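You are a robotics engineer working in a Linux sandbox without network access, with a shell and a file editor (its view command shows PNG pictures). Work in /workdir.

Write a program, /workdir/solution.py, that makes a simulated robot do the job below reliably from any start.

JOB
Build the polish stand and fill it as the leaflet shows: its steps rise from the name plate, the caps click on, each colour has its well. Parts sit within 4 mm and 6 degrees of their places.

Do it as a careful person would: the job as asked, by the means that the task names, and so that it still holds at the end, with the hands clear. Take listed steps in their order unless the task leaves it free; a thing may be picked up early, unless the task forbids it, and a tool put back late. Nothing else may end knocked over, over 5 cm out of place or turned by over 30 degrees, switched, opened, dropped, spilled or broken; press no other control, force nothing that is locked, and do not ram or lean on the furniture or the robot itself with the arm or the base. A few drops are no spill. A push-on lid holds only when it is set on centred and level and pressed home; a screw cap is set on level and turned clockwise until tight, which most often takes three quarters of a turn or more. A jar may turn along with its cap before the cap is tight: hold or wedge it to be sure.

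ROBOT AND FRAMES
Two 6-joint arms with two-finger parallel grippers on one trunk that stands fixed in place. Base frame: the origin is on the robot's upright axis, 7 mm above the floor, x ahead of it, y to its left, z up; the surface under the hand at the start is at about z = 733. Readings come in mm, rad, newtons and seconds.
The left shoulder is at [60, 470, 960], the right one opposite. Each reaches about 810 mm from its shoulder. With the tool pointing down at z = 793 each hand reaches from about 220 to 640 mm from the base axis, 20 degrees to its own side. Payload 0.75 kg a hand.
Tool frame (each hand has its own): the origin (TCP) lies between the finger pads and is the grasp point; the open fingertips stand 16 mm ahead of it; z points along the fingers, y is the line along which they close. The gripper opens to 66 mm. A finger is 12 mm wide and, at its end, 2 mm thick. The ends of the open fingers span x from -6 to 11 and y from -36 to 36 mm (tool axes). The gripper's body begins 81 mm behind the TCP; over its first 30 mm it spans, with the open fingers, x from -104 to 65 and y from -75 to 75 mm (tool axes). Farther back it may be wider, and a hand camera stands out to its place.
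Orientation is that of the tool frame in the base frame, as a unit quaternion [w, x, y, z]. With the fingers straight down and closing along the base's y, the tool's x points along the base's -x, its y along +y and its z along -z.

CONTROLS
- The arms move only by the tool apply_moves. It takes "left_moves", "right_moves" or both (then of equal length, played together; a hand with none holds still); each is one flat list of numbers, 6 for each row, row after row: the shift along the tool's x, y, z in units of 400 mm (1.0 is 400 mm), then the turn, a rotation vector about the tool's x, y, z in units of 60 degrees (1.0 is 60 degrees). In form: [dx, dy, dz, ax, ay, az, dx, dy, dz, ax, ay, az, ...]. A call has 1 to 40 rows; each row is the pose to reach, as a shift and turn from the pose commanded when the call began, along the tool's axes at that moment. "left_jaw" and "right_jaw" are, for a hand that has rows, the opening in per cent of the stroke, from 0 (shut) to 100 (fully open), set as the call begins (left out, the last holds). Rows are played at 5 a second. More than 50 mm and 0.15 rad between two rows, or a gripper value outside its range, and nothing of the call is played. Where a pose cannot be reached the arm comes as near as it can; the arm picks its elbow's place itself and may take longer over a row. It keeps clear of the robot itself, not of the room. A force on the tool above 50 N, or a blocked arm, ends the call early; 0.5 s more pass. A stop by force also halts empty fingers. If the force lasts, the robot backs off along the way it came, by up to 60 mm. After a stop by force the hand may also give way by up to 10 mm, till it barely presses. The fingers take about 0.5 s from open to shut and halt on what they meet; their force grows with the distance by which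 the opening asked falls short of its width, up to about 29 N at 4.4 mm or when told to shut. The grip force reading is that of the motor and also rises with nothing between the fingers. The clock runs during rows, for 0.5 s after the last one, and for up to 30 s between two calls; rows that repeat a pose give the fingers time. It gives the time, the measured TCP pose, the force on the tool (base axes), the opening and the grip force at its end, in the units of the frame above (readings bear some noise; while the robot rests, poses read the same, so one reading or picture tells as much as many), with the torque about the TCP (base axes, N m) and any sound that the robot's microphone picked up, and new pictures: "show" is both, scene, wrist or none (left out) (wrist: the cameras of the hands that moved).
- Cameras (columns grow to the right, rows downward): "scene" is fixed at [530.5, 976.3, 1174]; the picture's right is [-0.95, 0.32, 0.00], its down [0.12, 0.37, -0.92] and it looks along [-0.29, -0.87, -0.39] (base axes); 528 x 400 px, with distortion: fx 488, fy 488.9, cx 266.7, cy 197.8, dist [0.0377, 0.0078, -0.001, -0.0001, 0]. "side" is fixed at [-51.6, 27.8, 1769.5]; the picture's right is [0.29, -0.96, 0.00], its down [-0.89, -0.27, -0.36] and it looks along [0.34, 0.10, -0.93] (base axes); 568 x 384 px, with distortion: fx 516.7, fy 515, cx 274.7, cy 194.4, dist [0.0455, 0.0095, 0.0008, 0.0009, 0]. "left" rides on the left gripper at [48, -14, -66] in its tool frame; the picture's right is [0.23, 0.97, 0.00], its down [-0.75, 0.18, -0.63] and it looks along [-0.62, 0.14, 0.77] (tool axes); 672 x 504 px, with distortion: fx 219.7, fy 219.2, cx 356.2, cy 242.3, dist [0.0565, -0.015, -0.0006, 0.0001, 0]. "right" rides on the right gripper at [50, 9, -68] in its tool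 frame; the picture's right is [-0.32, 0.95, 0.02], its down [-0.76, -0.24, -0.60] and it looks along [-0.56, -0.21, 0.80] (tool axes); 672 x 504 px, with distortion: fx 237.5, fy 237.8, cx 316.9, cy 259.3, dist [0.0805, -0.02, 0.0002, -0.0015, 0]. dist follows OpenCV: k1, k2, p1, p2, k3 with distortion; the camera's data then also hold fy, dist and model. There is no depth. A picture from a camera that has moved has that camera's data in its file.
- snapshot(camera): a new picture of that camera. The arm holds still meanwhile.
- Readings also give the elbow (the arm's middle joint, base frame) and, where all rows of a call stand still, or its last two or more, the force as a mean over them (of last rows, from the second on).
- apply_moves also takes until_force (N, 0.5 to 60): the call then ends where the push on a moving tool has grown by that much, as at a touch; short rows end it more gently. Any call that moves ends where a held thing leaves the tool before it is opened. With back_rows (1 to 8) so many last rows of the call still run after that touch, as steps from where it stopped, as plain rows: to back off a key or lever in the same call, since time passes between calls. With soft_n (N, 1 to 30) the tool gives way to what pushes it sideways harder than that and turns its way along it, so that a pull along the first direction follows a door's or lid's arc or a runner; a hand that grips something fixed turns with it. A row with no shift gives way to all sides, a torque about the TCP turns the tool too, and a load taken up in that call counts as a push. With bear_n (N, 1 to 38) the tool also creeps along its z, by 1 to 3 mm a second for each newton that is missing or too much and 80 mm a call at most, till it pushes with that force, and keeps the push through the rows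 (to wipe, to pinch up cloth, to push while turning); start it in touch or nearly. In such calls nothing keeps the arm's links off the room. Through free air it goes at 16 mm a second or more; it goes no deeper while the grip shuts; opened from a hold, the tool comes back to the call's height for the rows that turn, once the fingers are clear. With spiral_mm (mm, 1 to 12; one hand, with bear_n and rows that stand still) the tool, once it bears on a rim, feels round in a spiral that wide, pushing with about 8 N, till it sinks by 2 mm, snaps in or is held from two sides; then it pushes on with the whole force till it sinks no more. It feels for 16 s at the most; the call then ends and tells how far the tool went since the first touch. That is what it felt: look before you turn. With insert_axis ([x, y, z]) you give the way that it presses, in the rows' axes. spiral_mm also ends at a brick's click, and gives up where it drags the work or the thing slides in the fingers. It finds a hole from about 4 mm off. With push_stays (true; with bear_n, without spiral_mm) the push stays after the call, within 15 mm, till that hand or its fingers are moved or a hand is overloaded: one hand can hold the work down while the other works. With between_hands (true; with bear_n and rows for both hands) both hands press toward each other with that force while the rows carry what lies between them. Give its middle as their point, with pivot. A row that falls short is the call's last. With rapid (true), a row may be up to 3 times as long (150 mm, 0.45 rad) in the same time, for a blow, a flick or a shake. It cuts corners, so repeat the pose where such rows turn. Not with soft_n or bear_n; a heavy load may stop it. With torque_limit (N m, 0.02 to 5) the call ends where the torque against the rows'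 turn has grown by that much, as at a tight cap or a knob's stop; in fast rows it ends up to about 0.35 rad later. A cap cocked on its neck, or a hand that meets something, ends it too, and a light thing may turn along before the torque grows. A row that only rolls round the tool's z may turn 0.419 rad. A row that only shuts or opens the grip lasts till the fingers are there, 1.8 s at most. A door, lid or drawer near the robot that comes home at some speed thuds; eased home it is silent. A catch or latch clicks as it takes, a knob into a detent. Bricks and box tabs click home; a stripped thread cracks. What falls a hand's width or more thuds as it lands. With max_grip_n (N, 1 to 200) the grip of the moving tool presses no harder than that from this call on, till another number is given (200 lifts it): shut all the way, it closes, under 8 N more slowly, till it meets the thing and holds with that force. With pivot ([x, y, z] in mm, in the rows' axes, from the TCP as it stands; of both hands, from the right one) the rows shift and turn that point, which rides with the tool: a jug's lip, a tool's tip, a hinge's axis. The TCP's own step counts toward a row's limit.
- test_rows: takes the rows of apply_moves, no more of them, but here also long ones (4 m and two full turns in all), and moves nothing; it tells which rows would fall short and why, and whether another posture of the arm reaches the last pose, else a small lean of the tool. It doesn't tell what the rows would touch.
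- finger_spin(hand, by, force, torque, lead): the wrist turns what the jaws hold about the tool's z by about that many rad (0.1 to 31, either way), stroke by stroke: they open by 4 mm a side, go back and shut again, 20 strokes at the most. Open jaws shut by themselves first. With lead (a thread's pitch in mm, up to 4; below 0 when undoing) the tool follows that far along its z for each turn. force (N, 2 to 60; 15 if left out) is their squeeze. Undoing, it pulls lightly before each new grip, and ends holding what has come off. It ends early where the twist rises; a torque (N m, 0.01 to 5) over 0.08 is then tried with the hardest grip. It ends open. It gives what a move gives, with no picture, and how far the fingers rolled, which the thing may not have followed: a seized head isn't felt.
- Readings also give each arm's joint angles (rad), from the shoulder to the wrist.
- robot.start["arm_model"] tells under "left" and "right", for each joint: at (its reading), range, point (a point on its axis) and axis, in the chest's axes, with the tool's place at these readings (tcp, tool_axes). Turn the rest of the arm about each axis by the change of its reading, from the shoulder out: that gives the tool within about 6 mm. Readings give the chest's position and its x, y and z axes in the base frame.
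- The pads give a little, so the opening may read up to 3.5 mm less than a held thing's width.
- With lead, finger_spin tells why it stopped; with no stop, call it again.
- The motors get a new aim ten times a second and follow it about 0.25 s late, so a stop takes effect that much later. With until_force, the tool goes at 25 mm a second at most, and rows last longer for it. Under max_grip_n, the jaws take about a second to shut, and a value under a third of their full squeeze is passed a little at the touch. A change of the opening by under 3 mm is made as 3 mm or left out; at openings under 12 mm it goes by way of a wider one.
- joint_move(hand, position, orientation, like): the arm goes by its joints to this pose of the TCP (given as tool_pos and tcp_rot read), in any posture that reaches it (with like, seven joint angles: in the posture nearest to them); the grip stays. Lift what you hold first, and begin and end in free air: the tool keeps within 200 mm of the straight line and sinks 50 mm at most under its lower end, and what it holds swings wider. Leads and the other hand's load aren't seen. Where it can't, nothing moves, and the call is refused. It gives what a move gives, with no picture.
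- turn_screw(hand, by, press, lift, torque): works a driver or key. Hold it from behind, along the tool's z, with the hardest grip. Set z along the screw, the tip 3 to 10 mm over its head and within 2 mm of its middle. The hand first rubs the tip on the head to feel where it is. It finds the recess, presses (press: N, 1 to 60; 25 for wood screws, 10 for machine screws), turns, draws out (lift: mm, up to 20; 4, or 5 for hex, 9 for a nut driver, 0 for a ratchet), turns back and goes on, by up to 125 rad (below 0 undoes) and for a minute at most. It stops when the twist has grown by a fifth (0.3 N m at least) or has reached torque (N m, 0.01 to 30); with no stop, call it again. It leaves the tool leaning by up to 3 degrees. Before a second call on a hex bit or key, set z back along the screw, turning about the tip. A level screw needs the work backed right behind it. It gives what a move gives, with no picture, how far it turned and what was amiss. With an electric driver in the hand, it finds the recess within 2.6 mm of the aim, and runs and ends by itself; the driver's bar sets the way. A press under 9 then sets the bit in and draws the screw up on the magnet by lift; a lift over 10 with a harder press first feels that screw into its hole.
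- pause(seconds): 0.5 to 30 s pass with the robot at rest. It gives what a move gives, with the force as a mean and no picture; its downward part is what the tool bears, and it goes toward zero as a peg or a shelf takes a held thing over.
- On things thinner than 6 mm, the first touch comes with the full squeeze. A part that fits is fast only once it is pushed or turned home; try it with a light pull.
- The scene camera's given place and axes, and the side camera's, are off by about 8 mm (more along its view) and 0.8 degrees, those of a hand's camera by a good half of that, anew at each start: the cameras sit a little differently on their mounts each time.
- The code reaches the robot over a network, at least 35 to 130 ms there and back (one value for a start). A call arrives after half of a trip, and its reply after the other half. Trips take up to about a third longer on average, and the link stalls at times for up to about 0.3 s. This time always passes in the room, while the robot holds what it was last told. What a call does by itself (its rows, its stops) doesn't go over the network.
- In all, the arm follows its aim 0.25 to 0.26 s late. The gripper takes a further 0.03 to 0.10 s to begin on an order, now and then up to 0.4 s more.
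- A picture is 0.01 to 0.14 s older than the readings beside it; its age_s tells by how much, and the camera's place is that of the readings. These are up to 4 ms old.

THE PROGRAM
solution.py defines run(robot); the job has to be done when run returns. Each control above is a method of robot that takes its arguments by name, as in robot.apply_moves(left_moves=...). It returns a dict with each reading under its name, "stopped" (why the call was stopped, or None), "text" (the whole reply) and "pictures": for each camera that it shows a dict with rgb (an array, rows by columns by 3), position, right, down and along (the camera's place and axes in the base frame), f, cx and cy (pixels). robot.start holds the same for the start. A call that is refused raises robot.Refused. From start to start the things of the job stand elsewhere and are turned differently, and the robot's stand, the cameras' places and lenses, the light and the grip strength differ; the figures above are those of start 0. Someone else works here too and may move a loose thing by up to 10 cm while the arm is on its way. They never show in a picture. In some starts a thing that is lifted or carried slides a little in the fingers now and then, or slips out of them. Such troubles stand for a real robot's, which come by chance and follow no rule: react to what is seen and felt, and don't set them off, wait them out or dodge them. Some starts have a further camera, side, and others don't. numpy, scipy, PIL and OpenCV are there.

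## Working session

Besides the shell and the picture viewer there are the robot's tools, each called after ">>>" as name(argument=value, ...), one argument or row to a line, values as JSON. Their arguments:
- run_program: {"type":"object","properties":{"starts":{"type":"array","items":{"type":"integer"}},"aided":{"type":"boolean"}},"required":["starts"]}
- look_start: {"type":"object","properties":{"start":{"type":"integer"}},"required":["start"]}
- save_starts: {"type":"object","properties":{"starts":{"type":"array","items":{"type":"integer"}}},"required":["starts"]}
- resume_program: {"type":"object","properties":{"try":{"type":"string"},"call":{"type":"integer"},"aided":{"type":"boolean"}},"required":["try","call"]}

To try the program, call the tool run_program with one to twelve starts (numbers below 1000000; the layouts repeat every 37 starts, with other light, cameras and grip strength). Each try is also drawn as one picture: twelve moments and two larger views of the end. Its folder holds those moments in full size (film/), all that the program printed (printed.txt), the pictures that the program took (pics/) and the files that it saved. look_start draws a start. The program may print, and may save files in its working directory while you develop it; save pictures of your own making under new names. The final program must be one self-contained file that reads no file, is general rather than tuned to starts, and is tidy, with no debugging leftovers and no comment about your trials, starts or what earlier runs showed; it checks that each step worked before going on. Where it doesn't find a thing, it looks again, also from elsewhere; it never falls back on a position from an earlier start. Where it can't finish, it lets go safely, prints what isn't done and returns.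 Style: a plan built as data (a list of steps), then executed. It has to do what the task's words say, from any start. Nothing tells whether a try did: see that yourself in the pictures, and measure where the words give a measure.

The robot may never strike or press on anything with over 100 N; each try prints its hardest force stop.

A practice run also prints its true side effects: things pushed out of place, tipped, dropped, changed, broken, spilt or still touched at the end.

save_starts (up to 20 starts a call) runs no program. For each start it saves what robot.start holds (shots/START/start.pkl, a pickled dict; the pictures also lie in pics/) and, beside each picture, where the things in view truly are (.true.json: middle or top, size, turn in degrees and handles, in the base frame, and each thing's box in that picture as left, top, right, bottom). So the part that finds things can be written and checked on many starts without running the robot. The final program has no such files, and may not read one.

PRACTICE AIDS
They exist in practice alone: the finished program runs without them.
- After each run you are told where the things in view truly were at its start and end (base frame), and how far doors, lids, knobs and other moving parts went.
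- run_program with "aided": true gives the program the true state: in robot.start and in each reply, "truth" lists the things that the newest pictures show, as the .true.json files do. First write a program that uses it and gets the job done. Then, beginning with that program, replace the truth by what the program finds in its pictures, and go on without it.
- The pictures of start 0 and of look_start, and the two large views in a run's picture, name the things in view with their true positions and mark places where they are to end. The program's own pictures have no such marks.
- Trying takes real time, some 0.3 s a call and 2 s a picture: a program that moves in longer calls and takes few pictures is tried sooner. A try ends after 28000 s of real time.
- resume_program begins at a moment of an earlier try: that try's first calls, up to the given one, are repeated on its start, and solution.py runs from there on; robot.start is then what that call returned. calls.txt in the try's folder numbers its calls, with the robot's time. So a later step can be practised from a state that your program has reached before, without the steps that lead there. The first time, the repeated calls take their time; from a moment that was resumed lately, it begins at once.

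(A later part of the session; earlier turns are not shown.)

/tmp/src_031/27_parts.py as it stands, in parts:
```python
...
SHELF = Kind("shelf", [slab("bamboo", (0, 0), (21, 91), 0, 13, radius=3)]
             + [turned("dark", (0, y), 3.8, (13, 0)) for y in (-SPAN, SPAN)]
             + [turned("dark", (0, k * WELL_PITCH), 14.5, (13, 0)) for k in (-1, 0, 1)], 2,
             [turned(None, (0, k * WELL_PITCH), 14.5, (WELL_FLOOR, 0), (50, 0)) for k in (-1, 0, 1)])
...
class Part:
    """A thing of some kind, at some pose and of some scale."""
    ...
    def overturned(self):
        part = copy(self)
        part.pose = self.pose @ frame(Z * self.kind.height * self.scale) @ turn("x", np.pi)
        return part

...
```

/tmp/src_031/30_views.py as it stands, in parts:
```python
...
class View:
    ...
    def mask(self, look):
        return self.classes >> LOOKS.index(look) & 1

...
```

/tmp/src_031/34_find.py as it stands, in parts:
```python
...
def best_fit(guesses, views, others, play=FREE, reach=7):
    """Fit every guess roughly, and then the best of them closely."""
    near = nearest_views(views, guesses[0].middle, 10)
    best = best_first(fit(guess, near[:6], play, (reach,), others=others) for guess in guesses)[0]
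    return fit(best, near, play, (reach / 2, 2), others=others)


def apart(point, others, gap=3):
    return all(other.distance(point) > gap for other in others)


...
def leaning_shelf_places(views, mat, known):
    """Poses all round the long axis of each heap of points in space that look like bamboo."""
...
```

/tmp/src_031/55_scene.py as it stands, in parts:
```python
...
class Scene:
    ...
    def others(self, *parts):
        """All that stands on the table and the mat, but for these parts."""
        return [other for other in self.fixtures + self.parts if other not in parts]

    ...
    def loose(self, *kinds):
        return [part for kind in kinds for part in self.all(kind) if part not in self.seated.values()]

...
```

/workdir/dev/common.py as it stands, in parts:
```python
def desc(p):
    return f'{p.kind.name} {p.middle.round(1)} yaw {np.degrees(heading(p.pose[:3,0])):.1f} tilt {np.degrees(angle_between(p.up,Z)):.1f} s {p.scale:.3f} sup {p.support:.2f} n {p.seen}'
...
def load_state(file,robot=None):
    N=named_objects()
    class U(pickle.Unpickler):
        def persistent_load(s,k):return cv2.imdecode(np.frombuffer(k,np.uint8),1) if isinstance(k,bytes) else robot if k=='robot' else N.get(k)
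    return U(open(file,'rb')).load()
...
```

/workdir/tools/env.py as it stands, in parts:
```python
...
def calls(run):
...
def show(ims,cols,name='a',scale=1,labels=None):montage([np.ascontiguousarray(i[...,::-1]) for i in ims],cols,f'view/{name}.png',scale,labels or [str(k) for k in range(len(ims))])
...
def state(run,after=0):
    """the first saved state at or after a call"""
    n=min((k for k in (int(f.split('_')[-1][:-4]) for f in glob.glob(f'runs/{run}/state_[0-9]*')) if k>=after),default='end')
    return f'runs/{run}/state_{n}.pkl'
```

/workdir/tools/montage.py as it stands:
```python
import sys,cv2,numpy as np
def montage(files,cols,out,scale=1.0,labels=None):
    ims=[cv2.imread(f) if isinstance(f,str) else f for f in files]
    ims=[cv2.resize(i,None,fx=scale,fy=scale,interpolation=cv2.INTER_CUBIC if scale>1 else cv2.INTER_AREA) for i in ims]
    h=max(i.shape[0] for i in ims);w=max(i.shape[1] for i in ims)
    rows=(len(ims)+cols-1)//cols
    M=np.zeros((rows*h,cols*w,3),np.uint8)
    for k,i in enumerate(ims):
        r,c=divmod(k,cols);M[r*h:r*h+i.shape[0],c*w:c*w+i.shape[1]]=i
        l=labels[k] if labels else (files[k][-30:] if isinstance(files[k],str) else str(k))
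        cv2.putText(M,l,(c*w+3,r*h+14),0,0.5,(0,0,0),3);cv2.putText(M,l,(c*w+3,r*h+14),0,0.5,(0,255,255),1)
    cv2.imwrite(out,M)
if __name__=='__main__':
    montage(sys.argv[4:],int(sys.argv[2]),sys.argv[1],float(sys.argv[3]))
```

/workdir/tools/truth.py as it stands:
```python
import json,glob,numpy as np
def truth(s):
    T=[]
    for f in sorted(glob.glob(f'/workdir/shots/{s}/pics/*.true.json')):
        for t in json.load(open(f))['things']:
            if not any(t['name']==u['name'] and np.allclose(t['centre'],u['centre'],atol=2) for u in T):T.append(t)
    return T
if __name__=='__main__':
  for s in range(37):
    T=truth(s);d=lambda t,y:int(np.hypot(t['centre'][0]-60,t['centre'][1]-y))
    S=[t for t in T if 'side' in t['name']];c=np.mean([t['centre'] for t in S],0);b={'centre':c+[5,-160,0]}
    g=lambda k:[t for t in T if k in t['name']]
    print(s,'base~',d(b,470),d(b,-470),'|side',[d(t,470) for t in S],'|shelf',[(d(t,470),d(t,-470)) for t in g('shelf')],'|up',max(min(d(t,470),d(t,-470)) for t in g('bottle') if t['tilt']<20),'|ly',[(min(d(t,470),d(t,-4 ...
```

View /workdir/view/a.png

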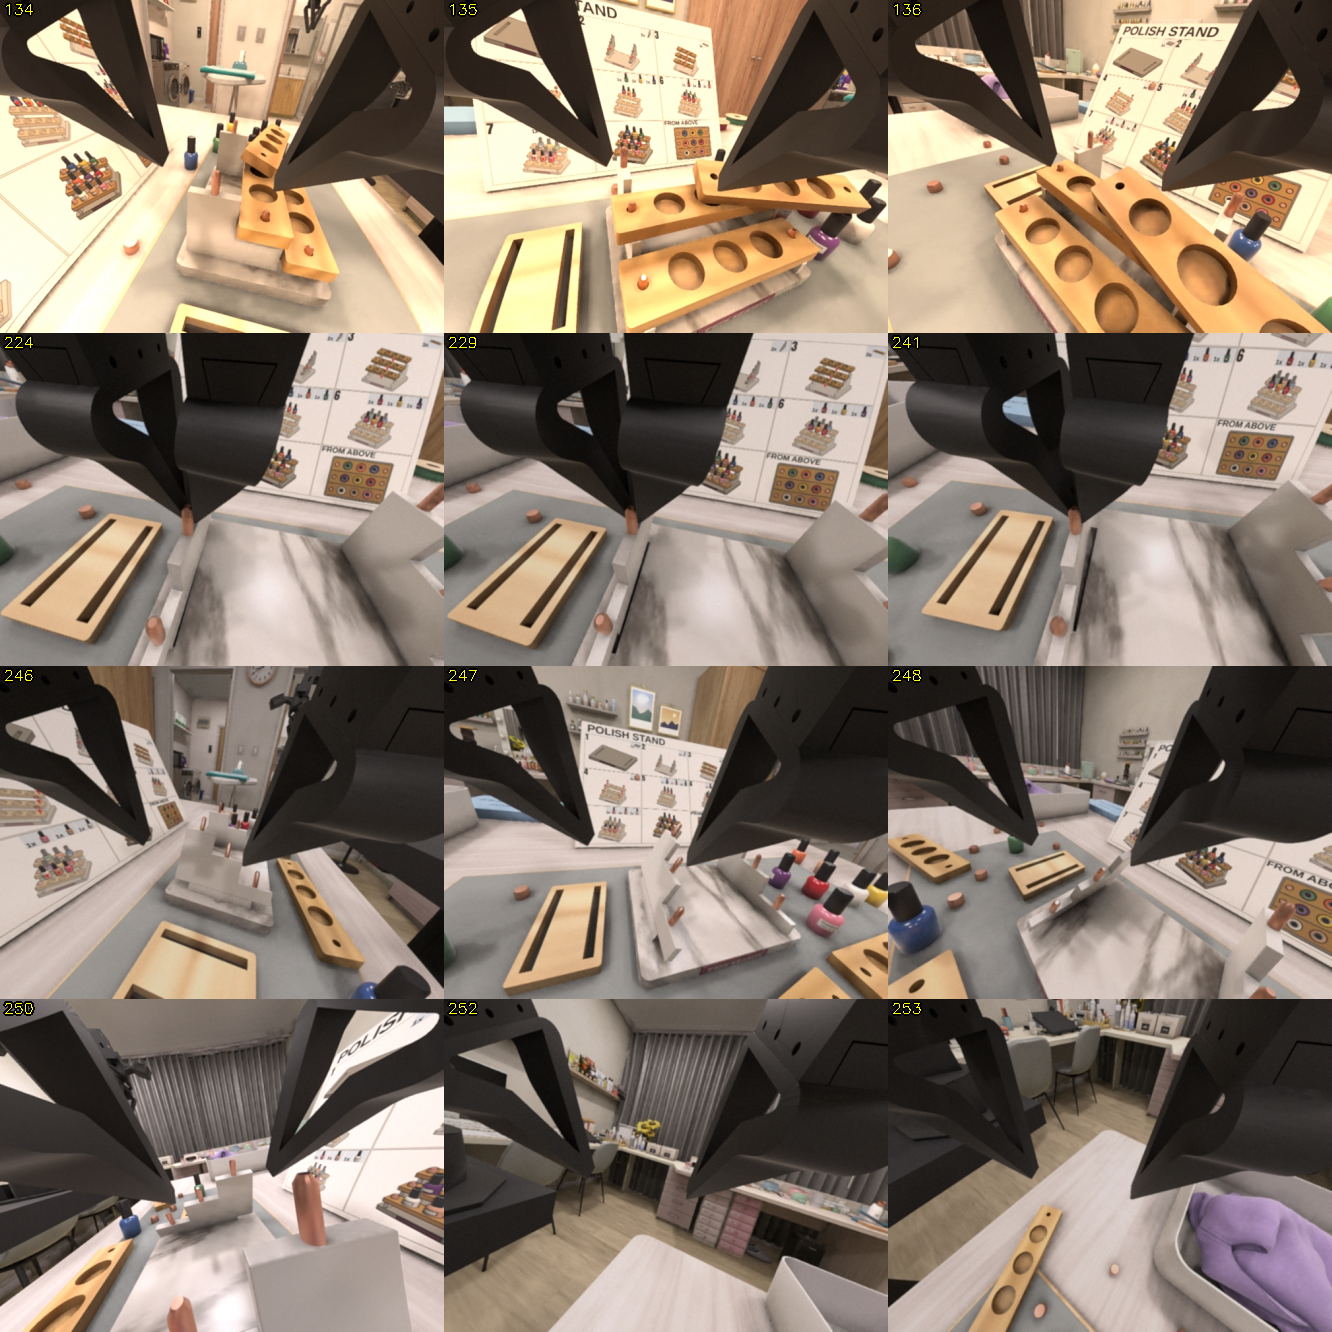

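```bash
cd /workdir && cat src/34_find.py
```

```text
# ---------------------------------------------------------------- finding parts

FREE = (8, 8, 8, 0.2, 0.2, 0.2)
TUMBLED = (4, 4, 4, 0.02, 0.02, 0.3)
MAP_PITCH = 4
MAP = grid(np.arange(150, 900, MAP_PITCH), np.arange(-640, 900, MAP_PITCH), [0])[:, :, 0]


def vote(views, look, points):
    """From -1 to 1: how well the views agree that points have a look. Near views count more."""
    total, weight = 0, 0.1
    for view in views:
        shown = view.shows(look, view.project(points))
        shown = shown * np.minimum(300 / norm(points - view.eye, axis=-1), 1) ** 2
        total, weight = total + shown, weight + abs(shown)
    return total / weight


def brightness(views, points, normal=Z):
    """Log brightness at a grid of points, each view taken against its own mean."""
    total, weight = 0, 0.1
    for view in views:
        level = np.log(view.colours(points).sum(2) + 30)
        level -= np.log(view.rgb[::8, ::8].sum(2) + 30).mean()
        steep = np.isfinite(level) * (unit(view.eye - points) @ normal) ** 4
        total, weight = total + np.nan_to_num(level) * steep, weight + steep
    return total / weight


def pattern_places(picture, pieces, count, yaws=np.radians(np.arange(-90, 90, 5))):
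    """The level poses on the MAP at which pieces stand out best from their surroundings."""
    cells = int(norm(pieces[0].half[:2]) + 16) // MAP_PITCH
    patch = grid(*[np.arange(-cells, cells + 1) * MAP_PITCH] * 2, [0])[:, :, 0]
    scores = []
    for yaw in yaws:
        kernel = 0
        for piece in pieces:
            gap = piece.distance(patch @ turn("z", yaw)[:3, :3] + Z * piece.middle[2])
            inside, around = gap <= 0, (gap > 0) & (gap < 12)
            kernel += (inside / inside.sum() - around / around.sum()) * (-1 if piece.look == "dark" else 1)
        scores.append(cv2.filter2D(picture.astype(np.float32), -1, kernel, borderType=cv2.BORDER_CONSTANT))
    best, which = np.max(scores, 0), np.argmax(scores, 0)
    peaks = sorted(zip(*np.nonzero(best == maximum_filter(best, 15))), key=lambda cell: -best[cell])
    return [(best[cell], frame(MAP[cell]) @ turn("z", yaws[which[cell]])) for cell in peaks[:count]]


def crossings(starts, ways, other_starts, other_ways):
    """Where pairs of rays come closest, how close, and the sine of the angle between them."""
    normal = np.cross(ways, other_ways)
    square = np.maximum(dot(normal, normal), 1e-9)
    span = other_starts - starts
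    first = starts + ways * (dot(np.cross(span, other_ways), normal) / square)[..., None]
    second = other_starts + other_ways * (dot(np.cross(span, ways), normal) / square)[..., None]
    return (first + second) / 2, norm(first - second, axis=-1), np.sqrt(square)


def blob_rays(view, look):
    depth = cv2.distanceTransform(view.mask(look), cv2.DIST_L2, 3)
    core = (depth > 1.2) & (depth > 0.7 * cv2.dilate(depth, np.ones((13, 13))))
    _, _, sizes, centres = cv2.connectedComponentsWithStats(core.astype(np.uint8))
    rays = view.rays(centres[np.argsort(-sizes[:, cv2.CC_STAT_AREA])])[1:]
    return rays[rays[:, 2] < -0.15][:60]


def spots(views, look, low, high):
    """Middles of small things of a look between two heights, the best attested first."""
    rays = [blob_rays(view, look) for view in views]
    points = [np.zeros((0, 3))]
    for k, view in enumerate(views):
        for other, other_rays in zip(views[:k], rays):
            point, miss, sine = crossings(view.eye, rays[k][:, None], other.eye, other_rays[None])
            inside = ((point > MAP[0, 0] + Z * low) & (point < MAP[-1, -1] + Z * high)).all(-1)
            points.append(point[inside & (miss < 3) & (sine > 0.15)])
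    points = np.concatenate(points)
    points = points[vote(views, look, points) > 0]
    tree = cKDTree(points)
    left, found = np.ones(len(points), bool), []
    for k in np.argsort(-tree.query_ball_point(points, 3, return_length=True)):
        if left[k]:
            found.append(points[tree.query_ball_point(points[k], 4)].mean(0))
            left[tree.query_ball_point(found[-1], 11)] = False
    return found


def well_seen(part):
    return part.seen > min(1.5 * part.kind.extent, 200)


def best_first(parts):
    return sorted(parts, key=lambda part: -part.support * part.seen / (part.seen + part.kind.extent / 2))


def best_fit(guesses, views, others, play=FREE, reach=7):
    """Fit every guess roughly, and then the best of them closely."""
    near = nearest_views(views, guesses[0].middle, 10)
    best = best_first(fit(guess, near[:6], play, (reach,), others=others) for guess in guesses)[0]
    return fit(best, near, play, (reach / 2, 2), others=others)


def apart(point, others, gap=3):
    return all(other.distance(point) > gap for other in others)


def borne(part, mat, known, slack):
    """Whether a part could rest where it is: on the table, the mat or the stand. On the leaflet it is a drawing."""
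    if not apart(part.middle, [other for other in known if other.kind is LEAFLET], 14):
        slack = 6
    corners = part.point(part.kind.corners)
    feet = corners[corners[:, 2] < part.lowest + 4] - 3 * Z
    return -9 < part.lowest - mat.lowest < slack or any(
        other.distance(feet).min() < 3 for other in known if other.kind in (BASE, SHELF))


def find_base(views):
    places = []
    for height in range(740, 790, 10):
        picture = brightness(views, MAP + Z * height)
        places += [(score, raised(pose, height - BASE.height))
                   for score, pose in pattern_places(picture, BASE.pieces[1:], 2)]
    for _, pose in sorted(places, key=lambda place: -place[0]):
        base = fit(Part(BASE, pose), nearest_views(views, origin(pose), 16), FREE, (12, 6, 3, 2), growth=0.03)
        if base.backing[1:].min() > 0.4:
            return base
    return None


def find_leaflet(calibration, floor):
    """The sloping plane that holds most features, slid along itself till the chart is in its place."""
    points, miss, sine = crossings(*calibration.rays())
    points = points[(miss < 1) & (sine > 0.15) & (points[:, 2] > floor + 25) & (abs(points[:, 0] - 700) < 300)]
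    trios = np.random.default_rng(0).choice(points, (500, 3))
    normals = unit(np.cross(trios[:, 1] - trios[:, 0], trios[:, 2] - trios[:, 0]))
    on = abs(normals @ points.T - dot(normals, trios[:, 0])[:, None]) < 2
    points = points[on[np.argmax(on.sum(1) * (abs(abs(normals[:, 2]) - 0.5) < 0.3))]]
    normal = np.linalg.eigh(np.cov(points.T))[1][:, 0]
    normal *= np.sign(normal[2])
    plane = frame(points.mean(0), np.roll(upright_axes(normal), -1, 1))
    plane = plane @ frame(Y * ((floor - plane[2, 3]) / plane[2, 1] + 158))
    strip = grid(np.arange(-300, 500, 2), CHART[1] + np.arange(-30, 31, 5), [0])[:, :, 0]
    level = np.quantile(brightness(nearest_views(calibration.views, origin(plane), 12), carry(plane, strip),
                                   normal), 0.9, axis=1)
    score = np.convolve(level, np.repeat([1 / 12, -1 / 45, 1 / 12], [6, 45, 6]), "valid")
    guess = Part(LEAFLET, plane @ frame(X * (strip[28 + score.argmax(), 0, 0] - CHART[0])))
    chart = guess.pose @ frame(np.r_[CHART, 0])
    leaflet = fit(guess, nearest_views(calibration.views, origin(chart)), (5, 5, 0.5, 0, 0, 0), axes=chart)
    return leaflet if leaflet.backing[1] > 0.4 else None


def with_walls_found(basin, views):
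    """Move each wall of a basin to where its rim shows best."""
    for way in np.array([(0, -1), (-1, 0), (1, 0), (0, 1)]):
        rim = basin.kind.pieces[1]
        kinds = [basin_kind(rim.middle[:2] + way * step, rim.half[:2] + abs(way) * step) for step in range(-24, 25, 6)]
        basin = best_first(fit(Part(kind, basin.pose, basin.scale), views, (4, 4, 2, 0, 0, 0.005), (8, 3), growth=0.01)
                           for kind in kinds)[0]
    return basin


def find_basins(views, mat, known):
    rim = BASIN.pieces[1]
    band = [slab(look, (0, 0), rim.half[:2] + width, 0, radius=rim.radius + width)
            for look, width in (("light", 5), ("dark", -7))]
    picture = vote(views, "edge", MAP + Z * (mat.lowest + rim.middle[2]))
    guesses = [Part(BASIN, raised(pose, mat.lowest)) for way in mat.pose[:3, :2].T
               for _, pose in pattern_places(picture, band, 12, [heading(way)])]
    fits = [fit(guess, views, (8, 8, 3, 0, 0, 0.05), (16, 8, 4, 2), growth=0.01)
            for guess in guesses if apart(guess.middle, known + [mat], 130)]
    fits = [with_walls_found(basin, views) for basin in best_first(fits)[:2]]
    return [basin for basin in best_first(fits) if basin.support > 0.45]


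def level_shelf_places(views, mat):
    for height in mat.middle[2] + np.array([10, 25, 40]):
        picture = np.maximum(vote(views, "bamboo", MAP + Z * height), -0.6)
        for score, pose in pattern_places(picture, SHELF.pieces[:1], 8):
            if score > 0.4:
                yield [raised(pose, height - 12)]


def leaning_shelf_places(views, mat, known):
    """Poses all round the long axis of each heap of points in space that look like bamboo."""
    layers = (MAP[::2, ::2] + Z * (mat.lowest + height) for height in range(6, 190, 8))
    points = np.concatenate([layer[vote(views, "bamboo", layer) > 0.6] for layer in layers])
    points = points[clearance(points, known) > 4]
    tree = cKDTree(points)
    labels = connected_components(tree.sparse_distance_matrix(tree, 12))[1]
    for label, size in Counter(labels).most_common(3):
        if size > 30:
            heap = points[labels == label]
            along = frame(heap.mean(0), upright_axes(np.linalg.eigh(np.cov(heap.T))[1][:, -1])) @ turn("z", np.pi / 2)
            yield along @ turn("y", np.arange(12) * np.pi / 6) @ frame(-Z * SHELF.height / 2)


def find_shelves(views, mat, known):
    """Each shelf is taken with that face up which the wells in sight bear out best."""
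    for poses in chain(level_shelf_places(views, mat), leaning_shelf_places(views, mat, known)):
        guesses = [Part(SHELF, pose, mat.scale) for pose in poses]
        if apart(guesses[0].middle, known):
            shelf = best_fit(guesses, views, known, reach=12)
            shelf = max((best_fit([guess], views, known) for guess in (shelf, shelf.overturned())),
                        key=lambda guess: (guess.support - 0.25) * guess.seen)
            if shelf.support > 0.5:
                yield shelf


def find_sides(views, mat, known):
    floor = mat.lowest
    pegs = [peg for peg in spots(views, "copper", floor, floor + 145) if apart(peg, known)][:40]
    low_peg, high_peg = (SIDE.pieces[k].middle * mat.scale for k in (-3, -1))
    own = frame((low_peg + high_peg) / 2, upright_axes(high_peg - low_peg))
    for high in sorted(pegs, key=lambda peg: -peg[2]):
        for low in pegs:
            middle = (low + high) / 2
            if (abs(norm(high - low) - norm(high_peg - low_peg)) > 7 or vote(views, "copper", middle) < -0.5
                    or not (apart(high, known) and apart(low, known))):
                continue
            poses = frame(middle, upright_axes(high - low)) @ turn("x", np.arange(4) * np.pi / 2) @ inverse(own)
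            guesses = [Part(SIDE, pose, mat.scale) for pose in poses]
            guesses = [guess for guess in guesses if -8 < guess.lowest - floor < 32 and guess.up[2] > -0.3]
            if guesses:
                side = best_fit(guesses, views, known)
                if side.support > 0.45 and side.backing[-3:].min() > 0.3:
                    yield side


def hollowness(cap, views, others):
    """Above zero if the end that should be open shows a dark hole, below if it is plain, zero if unseen."""
    total, weight = 0, 0.02
    hole, rim = np.r_[[0 * Z], circle(1.6, 5)], circle(4.7, 12)
    points = cap.point(0.75 * hole[:, None] + np.r_[hole, rim])
    for view in nearest_views(views, cap.middle, 12):
        level = np.log(view.colours(points).sum(2) + 20)
        facing = (unit(cap.middle - view.eye) @ cap.up - 0.5) * (200 / norm(view.eye - cap.middle)) ** 2
        if facing > 0 and np.isfinite(level).all() and not hidden(points[0], view.eye, others).any():
            depth = np.quantile(level[:, len(hole):], 0.1, axis=1) - level[:, :len(hole)].min(1)
            total, weight = total + facing * (np.clip(depth.max(), 0, 0.5) - 0.2), weight + facing
    return total / weight


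def stance_of(cap, views, others):
    """The cap standing, upside down or lying, whichever its outline and its hole bear out best."""
    def merit(guess):
        return guess.support + 0.5 * hollowness(guess, near, others) + 0.1 * abs(guess.up[2])

    near = nearest_views(views, cap.middle, 8)
    standing = turn("x", np.array([0, np.pi]))
    lying = turn("z", np.arange(12) * np.pi / 6) @ turn("y", np.pi / 2)
    for turns in (np.r_[standing, lying[::2]], np.r_[standing, lying]):
        if cap.support < 0.65 or abs(cap.up[2]) < 0.9:
            cap = max([cap] + [fit(cap.at(pose), near, TUMBLED, (4, 2.5, 2), others=others)
                               for pose in frame(cap.middle) @ turns @ frame(-Z * CAP.height / 2)], key=merit)
    return max(cap, cap.overturned(), key=lambda guess: hollowness(guess, views, others))


def find_caps(views, mat, known):
    def standing_out(point):
        return (vote(views, "copper", point + circle(4, 8)).mean()
                - np.quantile(vote(views, "copper", point + circle(15)), 0.85))

    points = [point for point in spots(views, "copper", mat.lowest, mat.lowest + 135) if apart(point, known, 4)]
    guesses = [Part(CAP, frame(point - Z * CAP.height / 2), mat.scale)
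               for point in sorted(points, key=standing_out, reverse=True)]
    guesses = [guess for guess in guesses if borne(guess, mat, known, 32)]
    for cap in best_first(best_fit([guess], views, known, TUMBLED, 5) for guess in guesses[:12]):
        if cap.support > 0.2 and standing_out(cap.middle) > 0.1 and apart(cap.middle, known, 4.5):
            cap = stance_of(cap, views, known)
            if (cap.support + min(standing_out(cap.middle), 0.6) / 2 > 0.68
                    and apart(cap.middle, [part for part in known if part.kind is CAP], 6)):
                yield cap


def find_bottles(views, mat, known):
    floor = mat.lowest
    leans = np.radians(np.r_[[(0, 0)], combinations(np.arange(0, 360, 20), [55, 72, 90])])
    turns = turn("z", leans[:, 0]) @ turn("y", leans[:, 1]) @ frame(-BOTTLE.pieces[1].middle * mat.scale)
    axis = np.outer([15, 25, 41, 47, 56, 62], Z)
    for point in spots(views, "dark", floor + 5, floor + 185):
        guesses = [Part(BOTTLE, pose, mat.scale) for pose in frame(point) @ turns] if apart(point, known) else []
        guesses = [guess for guess in guesses if borne(guess, mat, known, 32 if guess.up[2] > 0.9 else 22)]
        if not guesses:
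            continue
        dark = vote(views, "dark", np.array([guess.point(axis) for guess in guesses])) @ [-1, -1, 1, 1, 1, 1] / 6
        dark += [0.3 * (guess.up[2] > 0.9) for guess in guesses]
        guesses = [guesses[k] for k in np.argsort(-dark)[:8] if dark[k] > max(dark.max() - 0.3, 0.1)]
        if guesses:
            bottle = best_fit(guesses, views, known)
            if bottle.support > 0.5 and bottle.backing[1] > 0.5:
                yield bottle


FINDERS = {BASIN: find_basins, SHELF: find_shelves, BOTTLE: find_bottles, SIDE: find_sides, CAP: find_caps}


def find_parts(kind, count, views, mat, known):
    """Up to so many parts of a kind that are not known yet."""
    known, found = list(known), []
    for part in FINDERS[kind](views, mat, known) if count > 0 else ():
        if well_seen(part) and apart(part.middle, known):
            known.append(part)
            found.append(part)
            if len(found) == count:
                break
    return found
```

```bash
cd /workdir && ./py - <<'E'
from env import *
run='032_start501'
for n in (171,211,254):
    w=load_state(state(run,n));sc=w.scene;views=w.last_views
    sc.parts=[p for p in sc.parts if p not in sc.loose(SHELF)];known=sc.others()
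    for poses in leaning_shelf_places(views,sc.mat,known):
        g=[Part(SHELF,p,sc.mat.scale) for p in poses]
        s=best_fit(g,views,known,reach=12)
        print(n,g[0].middle,apart(g[0].middle,known),desc(s),'|',[desc(best_fit([x],views,known))[-32:] for x in (s,s.overturned())],apart(s.middle,known))
w=load_state(state(run,254));sc=w.scene;p=sc.loose(SHELF)[0];print(desc(p))
C=calls(run);print([(t['centre'],t['tilt'],t['yaw']) for t in C[135][2]['truth'] if 'shelf' in t['name']])
v=w.last_views
show([v[k].rgb[::-1,::-1] for k in (0,1,2)]+[np.dstack([v[k].mask('bamboo')*255,v[k].mask('copper')*255,v[k].mask('anything')*80])[::-1,::-1] for k in (0,1,2)],3,scale=.6)
E
```

```text
171 [407.34  39.57 825.05] True shelf [408.5  43.4 823. ] yaw -172.9 tilt 55.7 s 0.970 sup 0.16 n 619 | ['tilt 56.0 s 0.970 sup 0.17 n 618', 'ilt 123.9 s 0.970 sup 0.24 n 369'] False
171 [415.11  89.34 782.7 ] True shelf [410.3  88.8 776.4] yaw 9.0 tilt 124.0 s 0.970 sup 0.32 n 141 | ['tilt 129.8 s 0.970 sup 0.19 n 72', 'tilt 64.5 s 0.970 sup 0.42 n 170'] True
171 [621.14 765.25 888.67] True shelf [606.7 759.2 890.9] yaw -126.1 tilt 68.6 s 0.970 sup 0.17 n 187 | ['tilt 68.2 s 0.970 sup 0.17 n 187', 'ilt 108.8 s 0.970 sup 0.18 n 302'] True
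211 [409.3   58.28 807.99] False shelf [409.   58.2 809.9] yaw 173.7 tilt 156.0 s 0.970 sup 0.14 n 360 | ['ilt 167.4 s 0.970 sup 0.12 n 394', 'tilt 32.4 s 0.970 sup 0.15 n 916'] False
211 [649.19 792.91 891.81] True shelf [645.8 796.3 898.6] yaw -13.8 tilt 11.2 s 0.970 sup 0.30 n 60 | [' tilt 11.1 s 0.970 sup 0.30 n 60', 'tilt 168.9 s 0.970 sup 0.30 n 60'] True
211 [625.54   4.4  799.64] True shelf [628.5   7.3 794.2] yaw -172.3 tilt 30.2 s 0.970 sup 0.14 n 655 | ['tilt 33.5 s 0.970 sup 0.15 n 555', 'ilt 146.8 s 0.970 sup 0.17 n 300'] True
254 [406.87  43.78 815.44] True shelf [412.2  40.9 817.9] yaw 174.6 tilt 51.7 s 0.970 sup 0.16 n 604 | ['tilt 47.1 s 0.970 sup 0.15 n 647', 'ilt 134.4 s 0.970 sup 0.19 n 310'] False
254 [414.    91.13 782.18] True shelf [411.9  99.  771.6] yaw -167.7 tilt 60.4 s 0.970 sup 0.61 n 208 | ['tilt 62.3 s 0.970 sup 0.56 n 175', 'ilt 117.3 s 0.970 sup 0.57 n 170'] True
254 [512.29 859.78 885.98] True shelf [512.  848.2 886.6] yaw -8.5 tilt 82.1 s 0.970 sup 0.10 n 184 | ['tilt 88.6 s 0.970 sup 0.14 n 186', 'tilt 91.4 s 0.970 sup 0.09 n 238'] True
shelf [411.4  99.  770.9] yaw -164.8 tilt 117.3 s 0.970 sup 0.57 n 170
[([430.0, 95.0, 814.0], 0, -88.0), ([387.0, 93.0, 786.0], 0, -88.0), ([417.0, 22.0, 830.0], 18, 77.0)]
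```

View /workdir/view/a.png

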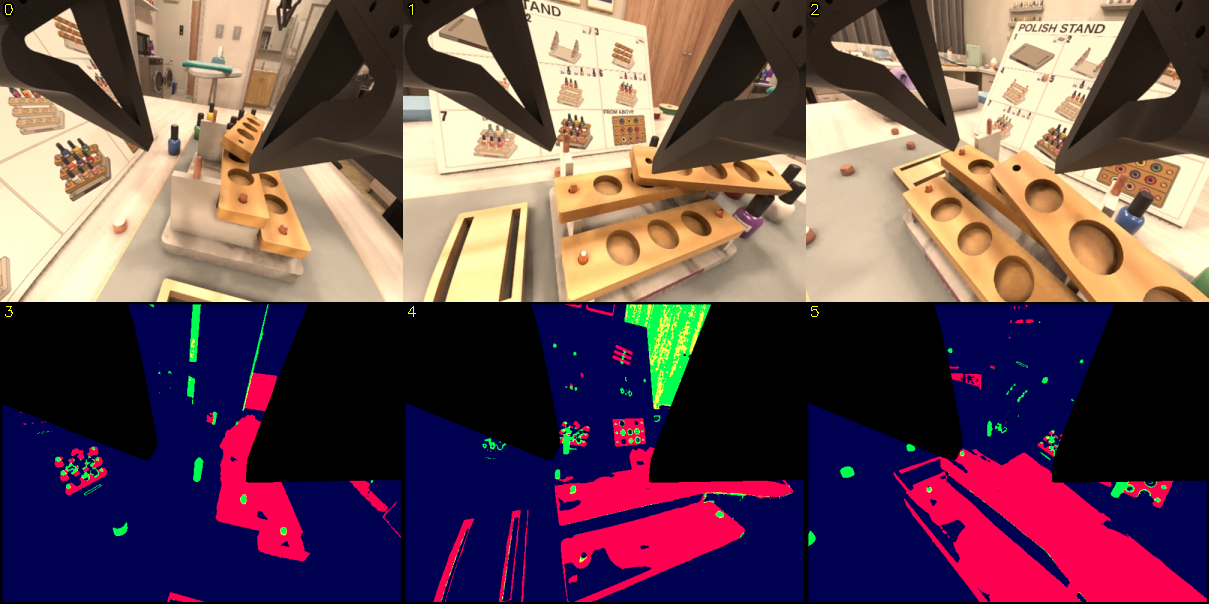

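```bash
cd /workdir && ls && wc -l src/* && cat src/00_header.py src/10_geometry.py
```

```text
dev
exp
pics
py
runs
shots
solution.py
src
start0
tools
view
    21 src/00_header.py
   111 src/10_geometry.py
    58 src/20_linkage.py
    46 src/25_shapes.py
   138 src/27_parts.py
   198 src/30_views.py
   121 src/32_fit.py
   303 src/34_find.py
    48 src/36_chart.py
   166 src/40_arm.py
   217 src/50_plan.py
   178 src/55_scene.py
   331 src/60_worker.py
   260 src/70_job.py
  2196 total
"""Builds the polish stand and fills it as the leaflet shows."""

from collections import Counter, namedtuple
from contextlib import suppress
from copy import copy
from functools import cached_property
from itertools import chain, islice

import cv2
import numpy as np
from numpy.linalg import norm
from scipy.ndimage import maximum_filter
from scipy.optimize import linear_sum_assignment
from scipy.sparse import csr_matrix
from scipy.sparse.csgraph import connected_components
from scipy.spatial import cKDTree
from scipy.spatial.transform import Rotation


class Trouble(Exception):
    """A step did not work out; the text says why."""
# ---------------------------------------------------------------- poses (4 x 4, mm)

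X, Y, Z = np.eye(3)


def unit(v):
    return v / np.maximum(norm(v, axis=-1, keepdims=True), 1e-9)


def dot(a, b):
    return np.einsum("...i,...i->...", a, b)


def frame(position=(0, 0, 0), rotation=np.eye(3)):
    position, rotation = np.asarray(position, float), np.asarray(rotation, float)
    pose = np.zeros(np.broadcast_shapes(position.shape[:-1], rotation.shape[:-2]) + (4, 4))
    pose[..., :3, :3], pose[..., :3, 3], pose[..., 3, 3] = rotation, position, 1
    return pose


def turn(axis, angle):
    """Turn about the axis named "x", "y" or "z"; the angle may be an array."""
    i, j = {"x": (1, 2), "y": (2, 0), "z": (0, 1)}[axis]
    pose = np.zeros(np.shape(angle) + (4, 4)) + np.eye(4)
    pose[..., i, i] = pose[..., j, j] = np.cos(angle)
    pose[..., j, i], pose[..., i, j] = np.sin(angle), -np.sin(angle)
    return pose


def origin(pose):
    return pose[..., :3, 3]


def inverse(pose):
    back = np.swapaxes(pose[..., :3, :3], -1, -2)
    return frame(-dot(back, origin(pose)[..., None, :]), back)


def carry(pose, points):
    """Points (n, 3) given in a pose's own axes, in the axes that the pose is given in."""
    points = np.asarray(points, float)
    if points.ndim == 1:
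        return pose[..., :3, :3] @ points + origin(pose)
    return points @ np.swapaxes(pose[..., :3, :3], -1, -2) + origin(pose)[..., None, :]


def nudge(pose, step):
    """Shift by step[:3] and turn about the pose's own origin by the rotation vector step[3:]."""
    step = np.asarray(step, float)
    spin = Rotation.from_rotvec(step[..., 3:]).as_matrix()
    return frame(origin(pose) + step[..., :3], spin @ pose[..., :3, :3])


def between(first, second):
    """The step that nudges the first pose into the second."""
    spin = second[..., :3, :3] @ np.swapaxes(first[..., :3, :3], -1, -2)
    return np.concatenate([origin(second) - origin(first), Rotation.from_matrix(spin).as_rotvec()], -1)


def raised(pose, height):
    return frame(np.multiply.outer(height, Z)) @ pose


def backed(tool, distance):
    """A tool pose drawn back as steeply as the plane of its pads allows."""
    way = unit(Z - tool[..., :3, 1] * tool[..., 2, 1, None])
    return frame(np.multiply.outer(distance, way)) @ tool


def heading(vector):
    return np.arctan2(vector[..., 1], vector[..., 0])


def angle_between(a, b):
    return np.arctan2(norm(np.cross(a, b), axis=-1), dot(a, b))


def swing(pose, source, target):
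    """The pose after the least turn about its origin that takes one direction into another."""
    axis = np.cross(source, target)
    if norm(axis) < 1e-6:
        axis = np.cross(source, [0.6, 0.64, 0.48])
    return nudge(pose, np.r_[0, 0, 0, unit(axis) * angle_between(source, target)])


def grid(*axes):
    return np.stack(np.meshgrid(*axes, indexing="ij"), -1).astype(float)


def combinations(*axes):
    return grid(*axes).reshape(-1, len(axes))


def circle(radius, count=16):
    return radius * turn("z", np.arange(count) * 2 * np.pi / count)[:, :3, 0]


def straight(first, second, count=12):
    return nudge(first, np.outer(np.linspace(0, 1, count), between(first, second)))


def pointing(position, yaw=0, tilt=0, spin=0):
    """A tool pose: fingers down, then tipped toward the yaw and spun about themselves (degrees)."""
    return (frame(position) @ turn("z", np.radians(yaw)) @ turn("y", np.pi - np.radians(tilt))
            @ turn("z", np.radians(spin)))


def upright_axes(x):
    """Axes with this x, a level y and a z that points upward."""
    x, y = unit(x), unit(np.cross(Z, x))
    return np.array([x, y, np.cross(x, y)]).T
```

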